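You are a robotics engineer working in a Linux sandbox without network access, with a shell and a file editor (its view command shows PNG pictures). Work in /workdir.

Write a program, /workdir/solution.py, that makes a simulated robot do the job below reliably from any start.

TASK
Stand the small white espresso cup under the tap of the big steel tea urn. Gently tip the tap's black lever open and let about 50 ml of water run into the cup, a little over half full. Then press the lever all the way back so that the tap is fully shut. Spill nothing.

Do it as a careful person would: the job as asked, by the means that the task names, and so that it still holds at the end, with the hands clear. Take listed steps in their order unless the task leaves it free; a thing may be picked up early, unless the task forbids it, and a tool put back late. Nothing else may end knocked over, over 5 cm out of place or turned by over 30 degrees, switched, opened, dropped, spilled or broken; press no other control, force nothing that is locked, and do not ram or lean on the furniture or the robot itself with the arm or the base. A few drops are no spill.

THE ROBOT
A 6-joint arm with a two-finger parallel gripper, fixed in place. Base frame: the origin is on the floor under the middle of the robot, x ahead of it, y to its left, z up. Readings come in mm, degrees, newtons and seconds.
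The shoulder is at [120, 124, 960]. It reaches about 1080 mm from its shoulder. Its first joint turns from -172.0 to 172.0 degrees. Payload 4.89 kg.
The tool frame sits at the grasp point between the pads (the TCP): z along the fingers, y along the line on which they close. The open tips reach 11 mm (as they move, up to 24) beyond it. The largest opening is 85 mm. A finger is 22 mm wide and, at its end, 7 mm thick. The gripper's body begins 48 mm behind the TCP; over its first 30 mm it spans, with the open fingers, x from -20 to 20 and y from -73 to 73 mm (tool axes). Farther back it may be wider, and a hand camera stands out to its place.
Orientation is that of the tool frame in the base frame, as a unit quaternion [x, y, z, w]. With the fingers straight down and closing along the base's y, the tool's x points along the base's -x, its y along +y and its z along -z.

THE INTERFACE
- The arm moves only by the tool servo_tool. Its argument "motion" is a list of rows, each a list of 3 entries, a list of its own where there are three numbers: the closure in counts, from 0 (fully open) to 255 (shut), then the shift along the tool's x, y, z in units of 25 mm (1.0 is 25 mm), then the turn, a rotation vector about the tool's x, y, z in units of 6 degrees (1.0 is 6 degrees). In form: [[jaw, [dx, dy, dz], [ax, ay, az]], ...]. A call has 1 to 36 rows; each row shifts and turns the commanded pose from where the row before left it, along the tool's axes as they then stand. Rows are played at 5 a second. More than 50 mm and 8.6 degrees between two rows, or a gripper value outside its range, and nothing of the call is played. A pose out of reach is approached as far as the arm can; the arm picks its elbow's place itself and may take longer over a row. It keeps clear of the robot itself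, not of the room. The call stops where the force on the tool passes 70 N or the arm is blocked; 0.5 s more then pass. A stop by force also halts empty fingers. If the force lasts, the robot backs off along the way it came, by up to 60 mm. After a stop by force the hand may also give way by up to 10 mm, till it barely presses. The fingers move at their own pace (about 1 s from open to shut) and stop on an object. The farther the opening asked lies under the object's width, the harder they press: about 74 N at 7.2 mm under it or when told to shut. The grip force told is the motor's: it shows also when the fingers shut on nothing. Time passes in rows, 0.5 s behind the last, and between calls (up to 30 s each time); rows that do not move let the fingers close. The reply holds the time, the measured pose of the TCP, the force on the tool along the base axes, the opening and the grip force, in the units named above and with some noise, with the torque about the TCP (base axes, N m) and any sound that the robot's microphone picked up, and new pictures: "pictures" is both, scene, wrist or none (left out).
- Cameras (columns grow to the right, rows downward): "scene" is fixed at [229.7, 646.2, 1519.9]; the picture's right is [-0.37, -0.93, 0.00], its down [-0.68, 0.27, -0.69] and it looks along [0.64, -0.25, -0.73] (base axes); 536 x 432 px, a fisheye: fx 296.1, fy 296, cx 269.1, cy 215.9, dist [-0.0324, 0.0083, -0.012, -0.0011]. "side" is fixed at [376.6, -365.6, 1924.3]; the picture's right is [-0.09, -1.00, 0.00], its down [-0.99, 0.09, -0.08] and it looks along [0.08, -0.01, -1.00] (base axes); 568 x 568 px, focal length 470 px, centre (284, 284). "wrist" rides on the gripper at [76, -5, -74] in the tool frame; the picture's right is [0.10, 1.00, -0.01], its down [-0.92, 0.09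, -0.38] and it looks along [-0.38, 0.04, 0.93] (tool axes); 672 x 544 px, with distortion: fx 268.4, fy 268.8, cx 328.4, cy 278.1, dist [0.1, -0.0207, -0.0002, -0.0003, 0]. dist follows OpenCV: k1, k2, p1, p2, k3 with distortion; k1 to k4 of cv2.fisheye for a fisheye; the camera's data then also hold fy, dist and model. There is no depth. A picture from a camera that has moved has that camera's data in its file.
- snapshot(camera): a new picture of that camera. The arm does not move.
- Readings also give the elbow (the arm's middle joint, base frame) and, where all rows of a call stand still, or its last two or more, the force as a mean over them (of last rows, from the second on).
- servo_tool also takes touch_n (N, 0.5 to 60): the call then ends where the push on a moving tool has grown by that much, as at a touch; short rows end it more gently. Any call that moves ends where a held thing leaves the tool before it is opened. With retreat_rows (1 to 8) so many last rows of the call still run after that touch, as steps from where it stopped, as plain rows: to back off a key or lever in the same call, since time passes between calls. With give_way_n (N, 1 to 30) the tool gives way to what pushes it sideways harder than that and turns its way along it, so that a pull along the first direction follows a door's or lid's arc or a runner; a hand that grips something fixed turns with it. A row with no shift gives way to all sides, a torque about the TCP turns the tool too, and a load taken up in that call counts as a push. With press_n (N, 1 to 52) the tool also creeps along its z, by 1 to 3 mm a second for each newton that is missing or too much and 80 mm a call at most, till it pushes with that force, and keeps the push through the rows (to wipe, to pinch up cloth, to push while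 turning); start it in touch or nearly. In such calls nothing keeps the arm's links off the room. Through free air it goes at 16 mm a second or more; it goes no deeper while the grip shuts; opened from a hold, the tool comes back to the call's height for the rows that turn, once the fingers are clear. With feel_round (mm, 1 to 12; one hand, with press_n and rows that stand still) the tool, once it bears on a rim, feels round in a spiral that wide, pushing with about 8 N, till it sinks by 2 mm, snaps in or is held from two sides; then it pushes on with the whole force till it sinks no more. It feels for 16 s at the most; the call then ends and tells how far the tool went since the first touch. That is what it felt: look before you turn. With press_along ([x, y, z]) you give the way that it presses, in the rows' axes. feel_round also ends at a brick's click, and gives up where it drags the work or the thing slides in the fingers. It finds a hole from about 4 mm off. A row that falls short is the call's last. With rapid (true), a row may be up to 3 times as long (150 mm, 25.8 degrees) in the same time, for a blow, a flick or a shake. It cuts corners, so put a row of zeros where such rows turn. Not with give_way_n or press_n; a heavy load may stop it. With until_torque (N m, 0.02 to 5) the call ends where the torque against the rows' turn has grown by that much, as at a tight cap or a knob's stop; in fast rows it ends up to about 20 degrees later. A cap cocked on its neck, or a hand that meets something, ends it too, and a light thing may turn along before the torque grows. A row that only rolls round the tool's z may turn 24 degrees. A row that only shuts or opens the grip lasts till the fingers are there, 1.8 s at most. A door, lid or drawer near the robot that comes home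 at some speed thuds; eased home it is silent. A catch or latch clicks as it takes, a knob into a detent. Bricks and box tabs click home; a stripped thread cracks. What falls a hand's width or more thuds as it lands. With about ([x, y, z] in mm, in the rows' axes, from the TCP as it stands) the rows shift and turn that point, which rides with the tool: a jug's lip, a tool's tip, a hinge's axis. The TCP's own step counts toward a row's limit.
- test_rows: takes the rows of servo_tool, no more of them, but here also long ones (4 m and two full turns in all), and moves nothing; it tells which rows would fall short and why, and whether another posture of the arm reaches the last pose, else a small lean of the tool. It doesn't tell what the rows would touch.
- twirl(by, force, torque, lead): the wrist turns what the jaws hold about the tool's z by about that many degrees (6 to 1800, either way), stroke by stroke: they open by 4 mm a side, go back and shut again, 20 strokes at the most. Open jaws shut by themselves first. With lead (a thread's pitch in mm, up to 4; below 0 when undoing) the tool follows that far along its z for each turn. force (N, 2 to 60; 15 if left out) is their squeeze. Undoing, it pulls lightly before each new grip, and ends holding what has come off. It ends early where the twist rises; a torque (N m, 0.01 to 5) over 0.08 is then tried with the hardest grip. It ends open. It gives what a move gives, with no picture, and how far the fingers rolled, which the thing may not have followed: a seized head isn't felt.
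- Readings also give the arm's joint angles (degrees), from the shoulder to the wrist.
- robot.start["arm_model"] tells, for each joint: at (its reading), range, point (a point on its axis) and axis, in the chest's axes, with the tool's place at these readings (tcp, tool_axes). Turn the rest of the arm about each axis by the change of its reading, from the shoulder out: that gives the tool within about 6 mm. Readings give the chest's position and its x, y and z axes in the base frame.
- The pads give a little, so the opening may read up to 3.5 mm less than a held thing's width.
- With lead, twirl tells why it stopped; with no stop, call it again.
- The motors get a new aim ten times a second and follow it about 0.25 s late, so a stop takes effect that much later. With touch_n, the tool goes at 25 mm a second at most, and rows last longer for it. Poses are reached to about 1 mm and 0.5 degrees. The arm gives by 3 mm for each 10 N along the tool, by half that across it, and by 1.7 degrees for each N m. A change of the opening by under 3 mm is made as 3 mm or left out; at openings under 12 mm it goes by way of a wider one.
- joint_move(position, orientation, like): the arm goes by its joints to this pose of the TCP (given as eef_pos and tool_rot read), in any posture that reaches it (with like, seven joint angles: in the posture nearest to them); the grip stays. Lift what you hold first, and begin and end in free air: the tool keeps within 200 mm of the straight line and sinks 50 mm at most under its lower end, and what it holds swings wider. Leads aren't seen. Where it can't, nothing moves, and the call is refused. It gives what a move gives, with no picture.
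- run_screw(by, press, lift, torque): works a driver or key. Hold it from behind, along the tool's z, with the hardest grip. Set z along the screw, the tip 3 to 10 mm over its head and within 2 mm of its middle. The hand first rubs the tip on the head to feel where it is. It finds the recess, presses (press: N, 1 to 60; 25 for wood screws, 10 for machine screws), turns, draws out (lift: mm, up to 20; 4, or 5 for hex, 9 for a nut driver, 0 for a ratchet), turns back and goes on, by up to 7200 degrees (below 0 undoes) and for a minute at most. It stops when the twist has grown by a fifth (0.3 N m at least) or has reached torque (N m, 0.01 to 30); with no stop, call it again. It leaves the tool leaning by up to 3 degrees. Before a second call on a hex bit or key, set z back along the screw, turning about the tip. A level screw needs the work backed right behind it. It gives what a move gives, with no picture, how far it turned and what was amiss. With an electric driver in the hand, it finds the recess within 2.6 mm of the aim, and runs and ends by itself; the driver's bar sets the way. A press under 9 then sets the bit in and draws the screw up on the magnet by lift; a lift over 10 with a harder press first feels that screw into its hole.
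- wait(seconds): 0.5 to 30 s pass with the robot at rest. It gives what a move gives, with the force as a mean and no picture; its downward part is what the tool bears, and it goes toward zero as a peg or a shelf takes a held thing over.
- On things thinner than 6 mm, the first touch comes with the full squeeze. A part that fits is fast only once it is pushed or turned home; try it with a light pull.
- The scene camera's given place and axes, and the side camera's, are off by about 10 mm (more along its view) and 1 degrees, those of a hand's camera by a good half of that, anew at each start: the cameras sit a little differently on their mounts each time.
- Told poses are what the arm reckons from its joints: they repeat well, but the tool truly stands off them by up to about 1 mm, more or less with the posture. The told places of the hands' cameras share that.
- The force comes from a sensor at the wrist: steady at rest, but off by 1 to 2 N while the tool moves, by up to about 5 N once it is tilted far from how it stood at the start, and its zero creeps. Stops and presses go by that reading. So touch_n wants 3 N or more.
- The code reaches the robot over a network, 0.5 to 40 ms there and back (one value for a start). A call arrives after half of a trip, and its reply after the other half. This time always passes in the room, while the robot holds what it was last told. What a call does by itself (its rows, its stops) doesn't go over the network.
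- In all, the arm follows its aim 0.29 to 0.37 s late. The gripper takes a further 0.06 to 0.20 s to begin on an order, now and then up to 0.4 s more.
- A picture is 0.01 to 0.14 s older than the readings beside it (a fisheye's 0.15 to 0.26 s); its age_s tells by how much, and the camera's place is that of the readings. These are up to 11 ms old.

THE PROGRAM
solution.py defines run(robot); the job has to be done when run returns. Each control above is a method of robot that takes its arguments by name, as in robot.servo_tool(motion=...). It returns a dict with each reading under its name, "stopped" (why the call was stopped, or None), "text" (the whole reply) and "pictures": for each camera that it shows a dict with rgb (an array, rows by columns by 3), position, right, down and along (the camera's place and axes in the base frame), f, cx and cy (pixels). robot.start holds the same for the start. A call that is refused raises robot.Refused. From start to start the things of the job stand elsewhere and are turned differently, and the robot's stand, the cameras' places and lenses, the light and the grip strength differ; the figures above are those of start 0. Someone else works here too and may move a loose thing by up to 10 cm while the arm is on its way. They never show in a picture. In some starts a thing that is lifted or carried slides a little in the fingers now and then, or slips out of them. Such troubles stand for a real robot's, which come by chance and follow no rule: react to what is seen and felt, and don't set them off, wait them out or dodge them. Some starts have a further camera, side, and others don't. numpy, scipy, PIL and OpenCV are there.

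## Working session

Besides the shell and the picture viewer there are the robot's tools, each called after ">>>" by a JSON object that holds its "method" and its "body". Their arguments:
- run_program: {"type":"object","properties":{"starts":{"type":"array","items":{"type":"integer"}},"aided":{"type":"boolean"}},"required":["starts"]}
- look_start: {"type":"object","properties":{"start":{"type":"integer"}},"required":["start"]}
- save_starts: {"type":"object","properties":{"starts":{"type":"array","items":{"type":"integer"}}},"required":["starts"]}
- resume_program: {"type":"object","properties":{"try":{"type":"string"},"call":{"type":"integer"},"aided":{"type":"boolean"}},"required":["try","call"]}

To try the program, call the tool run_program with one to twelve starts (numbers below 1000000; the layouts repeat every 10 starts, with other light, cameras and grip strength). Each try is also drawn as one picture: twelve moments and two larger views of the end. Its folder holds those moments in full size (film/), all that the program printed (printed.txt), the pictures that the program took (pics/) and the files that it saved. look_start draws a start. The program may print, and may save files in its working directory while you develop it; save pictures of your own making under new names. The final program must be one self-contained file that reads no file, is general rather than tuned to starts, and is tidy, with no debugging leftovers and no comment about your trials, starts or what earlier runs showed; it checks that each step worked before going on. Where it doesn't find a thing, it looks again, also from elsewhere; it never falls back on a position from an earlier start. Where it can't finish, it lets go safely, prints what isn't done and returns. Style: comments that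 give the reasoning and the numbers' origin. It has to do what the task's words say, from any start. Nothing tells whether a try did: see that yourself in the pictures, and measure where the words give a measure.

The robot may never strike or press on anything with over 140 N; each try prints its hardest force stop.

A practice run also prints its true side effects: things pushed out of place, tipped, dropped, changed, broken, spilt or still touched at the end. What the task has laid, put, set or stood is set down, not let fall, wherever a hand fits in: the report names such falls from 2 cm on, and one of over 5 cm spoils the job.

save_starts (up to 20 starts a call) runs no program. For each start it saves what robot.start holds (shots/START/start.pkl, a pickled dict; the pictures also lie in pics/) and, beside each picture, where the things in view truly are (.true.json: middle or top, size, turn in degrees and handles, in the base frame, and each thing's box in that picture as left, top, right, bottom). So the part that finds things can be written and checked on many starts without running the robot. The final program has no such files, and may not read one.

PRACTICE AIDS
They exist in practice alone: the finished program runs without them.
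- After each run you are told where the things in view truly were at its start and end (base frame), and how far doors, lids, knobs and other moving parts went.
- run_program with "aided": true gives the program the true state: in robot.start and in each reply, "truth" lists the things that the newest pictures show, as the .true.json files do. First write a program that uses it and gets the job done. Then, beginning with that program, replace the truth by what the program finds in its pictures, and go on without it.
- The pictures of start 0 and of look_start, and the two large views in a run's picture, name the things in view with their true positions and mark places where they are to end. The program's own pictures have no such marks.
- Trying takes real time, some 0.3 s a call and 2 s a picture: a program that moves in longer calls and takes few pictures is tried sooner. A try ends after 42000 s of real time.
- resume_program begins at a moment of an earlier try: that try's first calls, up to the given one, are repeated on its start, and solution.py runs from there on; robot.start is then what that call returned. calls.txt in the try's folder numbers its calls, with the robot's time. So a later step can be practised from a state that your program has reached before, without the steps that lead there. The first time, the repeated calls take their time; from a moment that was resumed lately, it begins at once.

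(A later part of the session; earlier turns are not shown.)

>>> {"method": "run_program", "body": {"starts": [44,60,61,62,63,65,66,67,68,69], "aided": true}}

```text
start 44: the program ran to its end; ended at 340 s after 131 calls; force stops 0; side effects: none; picture: runs/034_start44/film.png
truly, at the start (base frame, mm): espresso cup middle [803.0, -338.0, 926.0], turned 58.0 degrees; tea urn tap lever middle [517.0, -632.0, 1072.0], turned to 0.0 degrees (shut 0.0, open 60.0); teapot lid middle [183.0, -589.0, 1028.0], turned 165.0 degrees
truly, at the end (base frame, mm): espresso cup middle [518.0, -612.0, 926.0], turned 85.0 degrees; teapot lid middle [183.0, -589.0, 1028.0], turned 165.0 degrees; tea urn tap lever middle [518.0, -633.0, 1072.0], turned to 0.0 degrees (shut 0.0, open 60.0)
truly, parts that move: tea urn tap lever turns from 0 (shut) to 60 (open) degrees: 0 at the start, 0 to 6.9 on the way, 0 at the end; tea urn heat dial turns from 180 (shut) to 0 (open) degrees: 180 at the start, 180 to 180 on the way, 180 at the end; tea top drawer slides from 0 (shut) to 400 (open) mm: 0 at the start, 0 to 0 on the way, 0 at the end
Done: the cup holds about 47 ml, and the tap is shut.

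start 60: the program ran to its end; ended at 373 s after 152 calls; force stops 0; side effects: none; picture: runs/034_start60/film.png
truly, at the start (base frame, mm): espresso cup middle [547.0, -543.0, 910.0], turned 75.0 degrees; teapot lid middle [249.0, -589.0, 1010.0], turned -154.0 degrees; teapot middle [252.0, -587.0, 941.0], turned -154.0 degrees
truly, at the end (base frame, mm): espresso cup middle [496.0, -645.0, 910.0], turned 60.0 degrees; teapot lid middle [249.0, -589.0, 1010.0], turned -154.0 degrees; tea urn tap lever middle [490.0, -666.0, 1053.0], turned to 0.0 degrees (shut 0.0, open 60.0); teapot middle [252.0, -587.0, 941.0], turned -154.0 degrees
truly, parts that move: tea urn tap lever turns from 0 (shut) to 60 (open) degrees: 0 at the start, 0 to 6.7 on the way, 0 at the end; tea urn heat dial turns from 180 (shut) to 0 (open) degrees: 180 at the start, 180 to 180 on the way, 180 at the end
Done: the cup holds about 51 ml, and the tap is shut.

start 61: the program ran to its end; ended at 393 s after 168 calls; force stops 0; side effects: none; picture: runs/034_start61/film.png
truly, at the start (base frame, mm): espresso cup middle [403.0, -411.0, 933.0], turned -138.0 degrees; teapot lid middle [141.0, -644.0, 1036.0], turned 160.0 degrees
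truly, at the end (base frame, mm): espresso cup middle [352.0, -705.0, 933.0], turned 117.0 degrees; teapot lid middle [141.0, -644.0, 1036.0], turned 160.0 degrees; tea urn tap lever middle [367.0, -729.0, 1081.0], turned to 0.1 degrees (shut 0.0, open 60.0)
truly, parts that move: tea urn tap lever turns from 0 (shut) to 60 (open) degrees: 0 at the start, 0 to 5.9 on the way, 0.1 at the end; tea urn heat dial turns from 180 (shut) to 0 (open) degrees: 180 at the start, 180 to 180 on the way, 180 at the end
Done: the cup holds about 47 ml, and the tap is shut.

start 62: the program ran to its end; ended at 321 s after 139 calls; force stops 0; side effects: none; picture: runs/034_start62/film.png
truly, at the start (base frame, mm): espresso cup middle [642.0, -544.0, 901.0], turned -51.0 degrees; tea urn tap lever middle [473.0, -683.0, 1044.0], turned to 0.0 degrees (shut 0.0, open 60.0)
truly, at the end (base frame, mm): espresso cup middle [456.0, -683.0, 901.0], turned -167.0 degrees; teapot lid middle [104.0, -549.0, 1001.0], turned 159.0 degrees
truly, parts that move: tea urn tap lever turns from 0 (shut) to 60 (open) degrees: 0 at the start, 0 to 6.4 on the way, 0 at the end; tea urn heat dial turns from 180 (shut) to 0 (open) degrees: 180 at the start, 180 to 180 on the way, 180 at the end; hot chocolate machine mains switch turns from 0 (shut) to 50 (open) degrees: -0 at the start, -0 to -0 on the way, -0 at the end; half cup button slides from 0 (shut) to 4 (open) mm: -0 at the start, -0 to -0 on the way, -0 at the end; tea top drawer slides from 0 (shut) to 392 (open) mm: 0 at the start, 0 to 0 on the way, 0 at the end; hot chocolate button slides from 0 (shut) to 4 (open) mm: -0 at the start, -0 to -0 on the way, -0 at the end
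Done: the cup holds about 49 ml, and the tap is shut.

start 63: the program ran to its end; ended at 399 s after 156 calls; force stops 0; side effects: none; picture: runs/034_start63/film.png
truly, at the start (base frame, mm): espresso cup middle [432.0, -300.0, 945.0], turned 39.0 degrees; teapot lid middle [242.0, -588.0, 1049.0], turned 156.0 degrees; teapot middle [245.0, -590.0, 978.0], turned 156.0 degrees; tea bag middle [10.0, -638.0, 925.0]; tea bag middle [18.0, -720.0, 925.0]; teapot lid middle [308.0, -825.0, 1049.0], turned -106.0 degrees; tea bag middle [-82.0, -647.0, 925.0]; tea box middle [-28.0, -724.0, 937.0], turned -174.0 degrees; tea bag middle [-74.0, -729.0, 925.0]; tea bag middle [26.0, -802.0, 925.0]
truly, at the end (base frame, mm): espresso cup middle [551.0, -582.0, 945.0], turned 92.0 degrees; teapot lid middle [242.0, -588.0, 1049.0], turned 156.0 degrees; tea urn tap lever middle [555.0, -605.0, 1095.0], turned to 0.0 degrees (shut 0.0, open 60.0); teapot middle [245.0, -590.0, 978.0], turned 156.0 degrees
truly, parts that move: tea urn tap lever turns from 0 (shut) to 60 (open) degrees: 0 at the start, 0 to 5.7 on the way, 0 at the end; tea urn heat dial turns from 180 (shut) to 0 (open) degrees: 180 at the start, 180 to 180 on the way, 180 at the end
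Done: the cup holds about 47 ml, and the tap is shut.

start 65: the program ran to its end; ended at 340 s after 144 calls; force stops 0; side effects: none; picture: runs/034_start65/film.png
truly, at the start (base frame, mm): espresso cup middle [449.0, -478.0, 946.0], turned -43.0 degrees; teapot lid middle [80.0, -654.0, 1050.0], turned 156.0 degrees
truly, at the end (base frame, mm): espresso cup middle [539.0, -769.0, 946.0], turned -52.0 degrees
truly, parts that move: tea urn tap lever turns from 0 (shut) to 60 (open) degrees: 0 at the start, 0 to 7.3 on the way, -0 at the end; tea urn heat dial turns from 180 (shut) to 0 (open) degrees: 180 at the start, 180 to 180 on the way, 180 at the end; tea top drawer slides from 0 (shut) to 412 (open) mm: 0 at the start, 0 to 0 on the way, 0 at the end
Done: the cup holds about 47 ml, and the tap is shut.

start 66: the program ran to its end; ended at 290 s after 128 calls; force stops 0; side effects: none; picture: runs/034_start66/film.png
truly, at the start (base frame, mm): espresso cup middle [604.0, 32.0, 919.0], turned 73.0 degrees; tea urn tap lever middle [718.0, 64.0, 1064.0], turned to 0.0 degrees (shut 0.0, open 60.0); urn lid middle [819.0, -54.0, 1298.0], turned -139.0 degrees; hot chocolate machine mains switch middle [553.0, 478.0, 1301.0], turned to -0.0 degrees (shut 0.0, open 50.0)
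truly, at the end (base frame, mm): espresso cup middle [713.0, 87.0, 919.0], turned 93.0 degrees; tea urn tap lever middle [718.0, 64.0, 1064.0], turned to -0.0 degrees (shut 0.0, open 60.0); urn lid middle [819.0, -54.0, 1298.0], turned -139.0 degrees; hot chocolate machine mains switch middle [553.0, 478.0, 1301.0], turned to -0.0 degrees (shut 0.0, open 50.0)
truly, parts that move: tea urn tap lever turns from 0 (shut) to 60 (open) degrees: 0 at the start, 0 to 6.5 on the way, -0 at the end; hot chocolate machine mains switch turns from 0 (shut) to 50 (open) degrees: -0 at the start, -0 to -0 on the way, -0 at the end; half cup button slides from 0 (shut) to 4 (open) mm: -0 at the start, -0 to -0 on the way, -0 at the end; hot chocolate button slides from 0 (shut) to 4 (open) mm: -0 at the start, -0 to -0 on the way, -0 at the end; tea urn heat dial turns from 180 (shut) to 0 (open) degrees: 180 at the start, 180 to 180 on the way, 180 at the end; tea top drawer slides from 0 (shut) to 400 (open) mm: 0 at the start, 0 to 0 on the way, 0 at the end
Done: the cup holds about 48 ml, and the tap is shut.

start 67: the program ran to its end; ended at 319 s after 137 calls; force stops 0; side effects: none; picture: runs/034_start67/film.png
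truly, at the start (base frame, mm): espresso cup middle [329.0, -484.0, 910.0], turned 69.0 degrees; teapot lid middle [126.0, -545.0, 1009.0], turned -100.0 degrees; teapot middle [126.0, -542.0, 941.0], turned -100.0 degrees; tea bag middle [-131.0, -602.0, 891.0]; tea urn tap lever middle [472.0, -680.0, 1052.0], turned to 0.0 degrees (shut 0.0, open 60.0); urn lid middle [410.0, -820.0, 1281.0], turned 156.0 degrees; tea bag middle [-139.0, -680.0, 891.0]; teapot lid middle [45.0, -904.0, 1009.0], turned -159.0 degrees
truly, at the end (base frame, mm): espresso cup middle [482.0, -658.0, 910.0], turned 67.0 degrees; teapot lid middle [126.0, -545.0, 1009.0], turned -100.0 degrees; tea urn tap lever middle [472.0, -680.0, 1052.0], turned to 0.0 degrees (shut 0.0, open 60.0)
truly, parts that move: tea urn tap lever turns from 0 (shut) to 60 (open) degrees: 0 at the start, 0 to 7.3 on the way, 0 at the end; tea urn heat dial turns from 180 (shut) to 0 (open) degrees: 180 at the start, 180 to 180 on the way, 180 at the end
Done: the cup holds about 51 ml, and the tap is shut.

start 68: the program ran to its end; ended at 348 s after 143 calls; force stops 0; side effects: none; picture: runs/034_start68/film.png
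truly, at the start (base frame, mm): espresso cup middle [673.0, -382.0, 911.0], turned 137.0 degrees; teapot lid middle [252.0, -561.0, 1011.0], turned -146.0 degrees; teapot middle [255.0, -559.0, 942.0], turned -146.0 degrees; tea bag middle [4.0, -661.0, 892.0]; tea urn tap lever middle [518.0, -664.0, 1054.0], turned to 0.0 degrees (shut 0.0, open 60.0); tea bag middle [9.0, -740.0, 892.0]; tea bag middle [-84.0, -667.0, 892.0]
truly, at the end (base frame, mm): espresso cup middle [517.0, -642.0, 911.0], turned 81.0 degrees; teapot lid middle [252.0, -561.0, 1011.0], turned -146.0 degrees; teapot middle [255.0, -559.0, 942.0], turned -146.0 degrees
truly, parts that move: tea urn tap lever turns from 0 (shut) to 60 (open) degrees: 0 at the start, 0 to 5.8 on the way, 0.1 at the end; tea urn heat dial turns from 180 (shut) to 0 (open) degrees: 180 at the start, 180 to 180 on the way, 180 at the end; hot chocolate machine mains switch turns from 0 (shut) to 50 (open) degrees: -0 at the start, -0 to -0 on the way, -0 at the end; tea top drawer slides from 0 (shut) to 392 (open) mm: 0 at the start, 0 to 0 on the way, 0 at the end; half cup button slides from 0 (shut) to 4 (open) mm: -0 at the start, -0 to -0 on the way, -0 at the end
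Done: the cup holds about 51 ml, and the tap is shut.

start 69: the program ran to its end; ended at 1055 s after 455 calls; force stops 0; side effects: espresso cup tipped; picture: runs/034_start69/film.png
truly, at the start (base frame, mm): espresso cup middle [290.0, -399.0, 924.0], turned 28.0 degrees; teapot lid middle [171.0, -556.0, 1025.0], turned -154.0 degrees; teapot middle [174.0, -554.0, 955.0], turned -154.0 degrees; tea urn tap lever middle [369.0, -714.0, 1069.0], turned to 0.0 degrees (shut 0.0, open 60.0); tea bag middle [-109.0, -626.0, 904.0]
truly, at the end (base frame, mm): espresso cup middle [303.0, -458.0, 916.0], turned 10.0 degrees; teapot lid middle [171.0, -556.0, 1025.0], turned -154.0 degrees; teapot middle [174.0, -554.0, 955.0], turned -154.0 degrees; tea urn tap lever middle [369.0, -714.0, 1069.0], turned to 0.0 degrees (shut 0.0, open 60.0)
truly, parts that move: tea urn tap lever turns from 0 (shut) to 60 (open) degrees: 0 at the start, 0 to 0 on the way, 0 at the end; tea urn heat dial turns from 180 (shut) to 0 (open) degrees: 180 at the start, 180 to 180 on the way, 180 at the end; vanilla syrup pump slides from 0 (shut) to 13 (open) mm: -0 at the start, -0 to -0 on the way, -0 at the end
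Not done: standing the cup under the tap and drawing the water; the espresso cup wasn't found.
```

```bash
cd /workdir && wc -l src/p*.py dev/tail.py && ls runs | tail -20
```

```text
   63 src/p0_head.py
  188 src/p1_view.py
  150 src/p2_urn.py
  140 src/p3_cup.py
  261 src/p4_room.py
   91 src/p5_arm.py
   22 src/p6_water.py
  363 src/p7_job.py
   46 dev/tail.py
 1324 total
032_start5
032_start55
033_start39
033_start40
033_start44
033_start47
033_start49
033_start51
033_start52
033_start55
034_start44
034_start60
034_start61
034_start62
034_start63
034_start65
034_start66
034_start67
034_start68
034_start69
```

```bash
cd /workdir && cat src/p0_head.py src/p1_view.py src/p2_urn.py
```

```text
"""Draw about 50 ml of water from the tea urn into the espresso cup.

Everything is found with the wrist camera, by fitting the outlines of the urn's
foot, the lever and the cup's rim to pictures from several sides. The hand works
with its camera underneath: that keeps the last joint mid-range and lets the
camera look into the cup while the fingers hold the lever, so the tap is shut by
the water level that is seen and not by a clock.

Lengths are in mm and angles in degrees. A pose is [x, y, z, heading, pitch, bank]:
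the TCP, the compass direction of the fingers, how far they point below level, and
how far the line on which they close is off level.
"""
import contextlib
import itertools
import math
from types import SimpleNamespace

import cv2
import numpy as np
from scipy import ndimage
from scipy.optimize import least_squares, minimize
from scipy.signal import fftconvolve
from scipy.spatial import cKDTree
from scipy.spatial.transform import Rotation

UP = np.array([0.0, 0.0, 1.0])


class Unfinished(Exception):
    """A step that can't be done; the text says which."""


def unit(v):
    return v / np.linalg.norm(v, axis=-1, keepdims=True)


def level(angle):
    """The level unit vector(s) of a compass angle."""
    a = np.radians(angle)
    return np.stack([np.cos(a), np.sin(a), np.zeros_like(a)], axis=-1)


def compass(v):
    return np.degrees(np.arctan2(v[..., 1], v[..., 0]))


def wrap(angle):
    return (angle + 180.0) % 360.0 - 180.0


def ring(centre, radius, angle, height=0.0):
    """Points round an upright axis; radius, angle and height broadcast."""
    return (centre + np.asarray(radius, float)[..., None] * level(angle)
            + np.asarray(height, float)[..., None] * UP)


def first_of(entries):
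    return entries[0]


def tipping(toward, angle):
    """The turn that tips an upright thing toward a compass direction."""
    return Rotation.from_rotvec(angle * level(toward + 90), degrees=True).as_matrix()


# ---------------------------------------------------------------- pictures

MOUNT_DOUBT = np.array([4, 4, 7, 0.4, 0.4, 0.4])  # how far off the camera's mount is told
GRAIN = 0.008  # in log brightness: what the smoothed noise of a picture stays under


class View:
    """One wrist picture with the camera's pose.

    `fix` is the correction of the camera's mount (shift, then turn, in its own
    axes). All views share that array, so calibrating improves earlier ones too.
    """

    def __init__(self, picture, fix, hand_mask=None):
        self.rgb = picture["rgb"]
        self.told_place = np.array(picture["position"], float)
        self.told_axes = np.column_stack([picture[k] for k in ("right", "down", "along")])
        self.focal = np.array([picture["f"], picture.get("fy", picture["f"])])
        self.middle = np.array([picture["cx"], picture["cy"]])
        self.dist = np.array(picture.get("dist", np.zeros(5)), float)
        self.fix = fix
        self.hand = np.zeros(self.rgb.shape[:2], bool) if hand_mask is None else hand_mask
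        # In log brightness a contrast doesn't depend on the exposure; the offset
        # keeps the grain in black parts from counting as contrast.
        colour = cv2.GaussianBlur(np.log(self.rgb.astype(np.float32) + 12), (0, 0), 0.7)
        self.grey, self.redness = colour.mean(axis=2), colour[..., 0] - colour[..., 2]

    @property
    def place(self):
        return self.told_place + self.told_axes @ self.fix[:3]

    @property
    def axes(self):
        return self.told_axes @ cv2.Rodrigues(np.radians(self.fix[3:]))[0]

    def project(self, points):
        """Pixels of base-frame points; far off the picture for points out of view."""
        q = (points - self.place) @ self.axes
        depth = np.maximum(q[..., 2], 1e-3)
        x, y = q[..., 0] / depth, q[..., 1] / depth
        r2 = x * x + y * y
        k1, k2, p1, p2, k3 = self.dist
        gain = 1 + r2 * (k1 + r2 * (k2 + r2 * k3))
        bent = np.stack([x * gain + 2 * p1 * x * y + p2 * (r2 + 2 * x * x),
                         y * gain + 2 * p2 * x * y + p1 * (r2 + 2 * y * y)], axis=-1)
        # Beyond about 56 degrees off the axis the lens polynomial folds back.
        return np.where((r2 < 2.2)[..., None], bent * self.focal + self.middle, -1e3)

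    def rays(self, pixels):
        """Unit rays of pixels, in the camera's axes."""
        bent = ((pixels - self.middle) / self.focal).reshape(-1, 1, 2)
        flat = cv2.undistortPoints(bent, np.eye(3), self.dist).reshape(pixels.shape)
        return unit(np.concatenate([flat, np.ones_like(flat[..., :1])], axis=-1))

    def at(self, pixels, image=None):
        """Values of a one-channel image; NaN off the picture or behind the hand."""
        image = self.grey if image is None else image
        shown = np.where(self.hand, np.float32(np.nan), image)
        where = [pixels[..., 1].ravel(), pixels[..., 0].ravel()]
        return ndimage.map_coordinates(shown, where, order=1, cval=np.nan).reshape(pixels.shape[:-1])

    def sample(self, points, image=None):
        return self.at(self.project(points), image)


def hand_mask(view, place, axes):
    """The pixels that the open gripper covers, for a camera so mounted on the tool."""
    rows, columns = np.indices(view.grey.shape, dtype=float)
    rays = view.rays(np.stack([columns, rows], axis=-1)) @ axes.T
    mask = np.zeros(view.grey.shape, bool)
    for x in (-18, -11, -5, 0, 5, 11, 18):  # cut the gripper in planes across its width
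        reach = (x - place[0]) / np.minimum(rays[..., 0], -1e-3)
        y, z = np.abs(place[1] + reach * rays[..., 1]), place[2] + reach * rays[..., 2]
        if abs(x) <= 11:
            mask |= (y > 41) & (y < 53) & (z < 12) & (z > -45)  # fingers
        mask |= (y < 76) & (z < -30) & (z > -140) & ((y > 75 + z) | (z < -48))  # links, palm
    return ndimage.binary_dilation(mask, iterations=8)


def mean_of_seen(values, axis, least=1):
    """The mean without the NaNs; divided by `least` where fewer than that are seen."""
    return np.nansum(values, axis) / np.maximum(np.isfinite(values).sum(axis), least)


def calibrate(views):
    """Correct the camera's mount, which is told some 5 mm and half a degree off.

    Two rays to one feature of the room meet only if the mount is right.
    """
    sift = cv2.SIFT_create(nfeatures=700, contrastThreshold=0.015)
    features = []
    for view in views:
        grey = cv2.cvtColor(view.rgb, cv2.COLOR_RGB2GRAY)
        points, marks = sift.detectAndCompute(grey, (~view.hand).astype(np.uint8))
        if len(points) > 10:
            # OpenCV's SIFT tells places a quarter pixel too far right and down.
            features.append((view, view.rays(np.array([p.pt for p in points]) - 0.25), marks))

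    def misses(a, rays_a, b, rays_b):
        """How far the rays pass each other, in pixels."""
        base = unit(b.place - a.place)
        ra, rb = rays_a @ a.axes.T, rays_b @ b.axes.T
        na, nb = np.cross(base, ra), np.cross(base, rb)
        return a.focal[0] * (na * rb).sum(1) / np.sqrt((na ** 2 + nb ** 2).sum(1))

    pairs = []
    for (a, rays_a, marks_a), (b, rays_b, marks_b) in itertools.combinations(features, 2):
        found = [(m.queryIdx, m.trainIdx) for m, n in cv2.BFMatcher().knnMatch(marks_a, marks_b, 2)
                 if m.distance < 0.75 * n.distance]
        if len(found) >= 5 and np.linalg.norm(b.place - a.place) > 30:
            i, j = np.transpose(found)
            near = np.abs(misses(a, rays_a[i], b, rays_b[j])) < 6
            pairs.append((a, rays_a[i[near]], b, rays_b[j[near]]))
    fix = views[0].fix

    def residuals(x):
        fix[:] = x
        return np.concatenate([soften(misses(*pair) / 0.5) for pair in pairs] + [x / MOUNT_DOUBT])

    fix[:] = least_squares(residuals, fix.copy(), x_scale=MOUNT_DOUBT).x
    return sum(len(p[1]) for p in pairs)


def soften(r):
    """Residuals reshaped so that least squares on them is Cauchy's robust fit."""
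    return np.sign(r) * np.sqrt(np.log1p(r * r))


def find_edges(view, points, along, brighter, reach):
    """Look across an outline for its edge, up to `reach` pixels to each side.

    The outline has `points`, its directions `along` there, and vectors that point
    to its `brighter` side (zero if either side may be). Gives the edge's pixels,
    the outline's normals in the picture and the edge's steepness (0 if unseen).
    """
    pixels = view.project(points)
    normals = unit((view.project(points + 0.1 * along) - pixels)[:, ::-1] * [1, -1] + 1e-9)
    side = np.sign(((view.project(points + 0.1 * brighter) - pixels) * normals).sum(1))[:, None]
    steps = np.arange(-reach - 1, reach + 1.01, 0.25)
    values = view.at(pixels[:, None] + steps[:, None] * normals[:, None])
    slope = (values[:, 8:] - values[:, :-8]) / 2
    slope = np.nan_to_num(np.where(side == 0, np.abs(slope), slope * side))
    steps = steps[4:-4]
    peaks = np.where(slope == ndimage.maximum_filter1d(slope, 5, axis=1), slope, 0)
    peaks[:, [0, -1]] = 0
    best = np.argmax(peaks * np.exp(-0.5 * (steps / reach) ** 2), axis=1)
    steepness = peaks[np.arange(len(best)), best]
    return pixels + steps[best, None] * normals, normals, np.where(np.isfinite(values).all(1), steepness, np.nan)


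def fit_outline(views, outline, start, doubt, reaches, clear_edge, with_mount=False):
    """Move a thing's figures until its outline lies on the edges in all views.

    outline(figures, view) gives what find_edges takes; `doubt` is how far each
    figure may be from `start`; an edge counts fully from the steepness
    `clear_edge` on. Gives the figures and, for each view, the share of the
    outline that lies within a pixel of an edge.
    """
    fix, count = views[0].fix, len(start)
    if with_mount:
        start, doubt = np.r_[start, fix], np.r_[doubt, MOUNT_DOUBT * with_mount]
    x = start = np.array(start, float)

    def offsets(x):
        if with_mount:
            fix[:] = x[count:]
        return [((view.project(outline(x[:count], view)[0]) - pixels) * normals).sum(1)
                for view, (pixels, normals, _) in zip(views, edges)]

    def residuals(x):
        return np.r_[soften(np.concatenate(offsets(x)) / noise) * np.concatenate(weights),
                     (x - start) / doubt]

    for reach in reaches:
        edges = [find_edges(view, *outline(x[:count], view), reach) for view in views]
        weights = [np.clip(np.nan_to_num(e[2]) / clear_edge, 0, 1) for e in edges]
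        noise = max(0.6, reach / 4)
        x = least_squares(residuals, x, x_scale=doubt, ftol=1e-3).x
    shares = [np.mean(w * (np.abs(off) < 1)) for w, off in zip(weights, offsets(x))]
    return x[:count], np.array(shares)


def join(*pieces):
    """One outline from pieces (points, along, brighter)."""
    return [np.concatenate([np.broadcast_to(piece[k], piece[0].shape) for piece in pieces])
            for k in range(3)]


# ---------------------------------------------------------------- the urn

# The urn's shape, measured in calibrated pictures; heights are over the counter.
# Its size is fitted anew each time, as one factor for widths and one for heights.
FOOT_RADIUS, FOOT_LOW, FOOT_HIGH = 113, 5, 95  # the black band under the steel
TAP_RADIUS = 156  # spout and lever share an upright axis this far from the urn's
SPOUT_RADIUS, SPOUT_LOW = 8.5, 101
PIVOT_HEIGHT, LEVER_TOP = 148, 198
LEVER_WIDTH, LEVER_THICKNESS, LEVER_ROUNDING = 17.5, 10.5, 3
URN_TOP = 440  # the knob of the lid


class Urn:
    """Figures: x, y, counter height, width factor, height factor, tap's compass angle, tap's radius."""

    def __init__(self, figures):
        self.figures = np.array(figures, float)
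        self.foot = self.figures[:3]
        self.counter, self.wide, self.tall, self.facing, reach = self.figures[2:]
        self.out = level(self.facing)
        self.under_tap = self.foot + reach * self.wide * self.out
        self.pivot = self.under_tap + PIVOT_HEIGHT * self.tall * UP
        self.lever_top = self.under_tap + LEVER_TOP * self.tall * UP


def foot_outline(figures, view):
    """The black band's upper and lower edge and its two sides."""
    urn = Urn(figures)
    radius, sight = FOOT_RADIUS * urn.wide, view.place - urn.foot
    front = compass(sight) + np.linspace(-62, 62, 24)
    graze = math.degrees(math.acos(min(1.0, radius / np.linalg.norm(sight[:2]))))
    heights = np.linspace(0.3, 0.9, 6) * FOOT_HIGH * urn.tall
    return join((ring(urn.foot, radius, front, FOOT_HIGH * urn.tall), level(front + 90), UP),
                (ring(urn.foot, radius - 1, front, FOOT_LOW * urn.tall), level(front + 90), -UP),
                *[(ring(urn.foot, radius, side, heights), UP, level(side))
                  for side in compass(sight) + np.array([-graze, graze])])


def lever_outline(figures, view):
    """The upright lever's two sides and its top, which are those of a rounded box."""
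    urn = Urn(figures)
    sight = view.place - urn.lever_top
    turn, rise = math.radians(compass(sight) - urn.facing), math.asin(unit(sight)[2])
    flat_width, flat_depth = LEVER_WIDTH / 2 - LEVER_ROUNDING, LEVER_THICKNESS / 2 - LEVER_ROUNDING
    half = flat_width * abs(math.cos(turn)) + flat_depth * abs(math.sin(turn)) + LEVER_ROUNDING
    across = level(urn.facing + 90)
    far_edge = ring(urn.lever_top, -flat_depth - LEVER_ROUNDING * math.sin(rise), urn.facing,
                    LEVER_ROUNDING * (math.cos(rise) - 1))
    return join((far_edge + np.linspace(-4, 4, 4)[:, None] * across, across, UP),
                *[(ring(urn.lever_top, half * urn.wide, side, -np.linspace(5, 32, 12)), UP, level(side))
                  for side in compass(sight) + np.array([-90, 90])])


def urn_outline(figures, view):
    """Foot, lever, and the chrome spout, which may be lighter or darker than what is behind it."""
    urn = Urn(figures)
    mouth = urn.under_tap + SPOUT_LOW * urn.tall * UP
    radius, sight = SPOUT_RADIUS * urn.wide, compass(view.place - mouth)
    front = sight + np.linspace(-40, 40, 5)
    return join(foot_outline(figures, view), lever_outline(figures, view),
                (ring(mouth, radius, front), level(front + 90), UP),
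                *[(ring(mouth, radius, sight + side, np.linspace(2, 14, 5)), UP, 0 * UP)
                  for side in (-90, 90)])


def peaks_apart(scores, places, apart, count):
    """Indices of the best scores whose places are at least `apart` from each other."""
    scores, found = scores.copy(), []
    while len(found) < count and scores.max() > 0:
        found.append(int(np.argmax(scores)))
        scores[np.linalg.norm((places - places[found[-1]])[:, :2], axis=1) < apart] = 0
    return found


def places_in_reach(step, nearest, farthest):
    """A level grid round the arm's first joint."""
    x, y = np.mgrid[-farthest:farthest:step, -farthest:farthest:step].reshape(2, -1)
    keep = (np.hypot(x, y) > nearest) & (np.hypot(x, y) < farthest) & (x > -0.4 * np.abs(y))
    return np.column_stack([x, y, np.zeros_like(x)])[keep].astype(float)


def urn_likeness(views, places):
    """About 1 where an urn stands: a black band between the lighter counter and tall, even steel."""
    def contrast(turns, inside, outside):
        """Between probes (radius, height) that are farther from the band's edge than the search is coarse."""
        dark, light = [view.sample(ring(here, radius, sight + turns, height)) for radius, height in (inside, outside)]
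        return mean_of_seen(np.clip(light - dark, -0.3, 1), 1, len(turns) / 2)

    scores, front = np.full((len(views), len(places)), np.nan), np.linspace(-40, 40, 4)
    for view, score in zip(views, scores):
        seen = np.isfinite(view.sample(places))
        here = places[seen, None]
        sight = compass(view.place - here)
        over = contrast(front, (FOOT_RADIUS, 72), (FOOT_RADIUS, 122))
        under = contrast(front, (FOOT_RADIUS, 30), (FOOT_RADIUS + 30, 0))
        beside = contrast([-80, 80], (FOOT_RADIUS - 25, 25), (FOOT_RADIUS + 28, 25))
        steel = [view.sample(ring(here, FOOT_RADIUS, sight + front, height)) for height in (122, 210, 270, 330)]
        uneven = mean_of_seen(np.minimum(np.abs(np.diff(steel, axis=0)), 0.6), (0, 2))
        score[seen] = np.minimum(over, under) * (1 + 0.3 * beside - uneven)
    return mean_of_seen(scores, 0, least=2)


def search_urn(views):
    """The likeliest urn, or None. Likeness times the share of the outline is over 0.5 for an urn, else under 0.25."""
    heights = np.arange(760, 1061, 20)  # tables to high counters
    places = (places_in_reach(20, 500, 1300)[:, None] + heights[:, None] * UP).reshape(-1, 3)
    fits = [fit_foot(views, places[index]) for index in peaks_apart(urn_likeness(views, places), places, 150, 6)]
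    score, urn = max([(share * urn_likeness(views, urn.foot[None])[0], urn) for urn, share in fits],
                     key=first_of, default=(0, None))
    return urn if score > 0.38 else None


def fit_foot(views, foot):
    """An urn whose black band fits the views, and the share of the band's outline that was found."""
    seeing = [view for view in views if np.isfinite(view.sample(foot + 50 * UP))] or views
    figures, shares = fit_outline(seeing, foot_outline, [*foot, 1, 1, 0, TAP_RADIUS],
                                  [30, 30, 30, 0.03, 0.03, 1, 1], (14, 10, 6, 3, 2), 0.05)
    return Urn(figures), shares.mean()


def search_lever(views, urn):
    """The urn turned so that its lever lies on a dark upright bar, and that bar's contrast."""
    facings = np.arange(0, 360, 0.5)[:, None]
    heights = np.linspace(PIVOT_HEIGHT + 16, LEVER_TOP - 6, 4) * urn.tall
    bars = ring(urn.foot, TAP_RADIUS * urn.wide, facings, heights)
    scores = []
    for view in views:
        sight = compass(view.place - bars)
        left, inner_left, inner_right, right = [view.sample(ring(bars, r, sight + 90)) for r in (-15, -3, 3, 15)]
        contrast = np.clip(np.minimum(left, right) - np.maximum(inner_left, inner_right), -0.2, 0.5)
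        scores.append(np.where(np.abs(wrap(sight - facings)) < 100, contrast, np.nan))
    scores = mean_of_seen(np.array(scores), (0, 2), least=3 * len(heights))
    best = np.argmax(ndimage.gaussian_filter1d(scores, 2, mode="wrap"))
    return Urn([*urn.figures[:5], facings[best, 0], TAP_RADIUS]), scores[best]


def fit_urn(views, urn):
    """The urn fitted closely, and the share of its outline that was found in each view."""
    doubt = [10, 10, 10, 0.03, 0.03, 4, 4]
    figures, _ = fit_outline(views, urn_outline, urn.figures, doubt, (10, 6, 3), 0.05)
    figures, shares = fit_outline(views, urn_outline, figures, doubt, (3, 2), 0.05, with_mount=0.3)
    return Urn(figures), shares


def lever_is_there(view, urn):
    """Whether a close view shows the lever's edges within a few mm of where they should be."""
    steepness = find_edges(view, *lever_outline(urn.figures, view), 8)[2]
    return np.mean(steepness < 0.06) < 0.3
```

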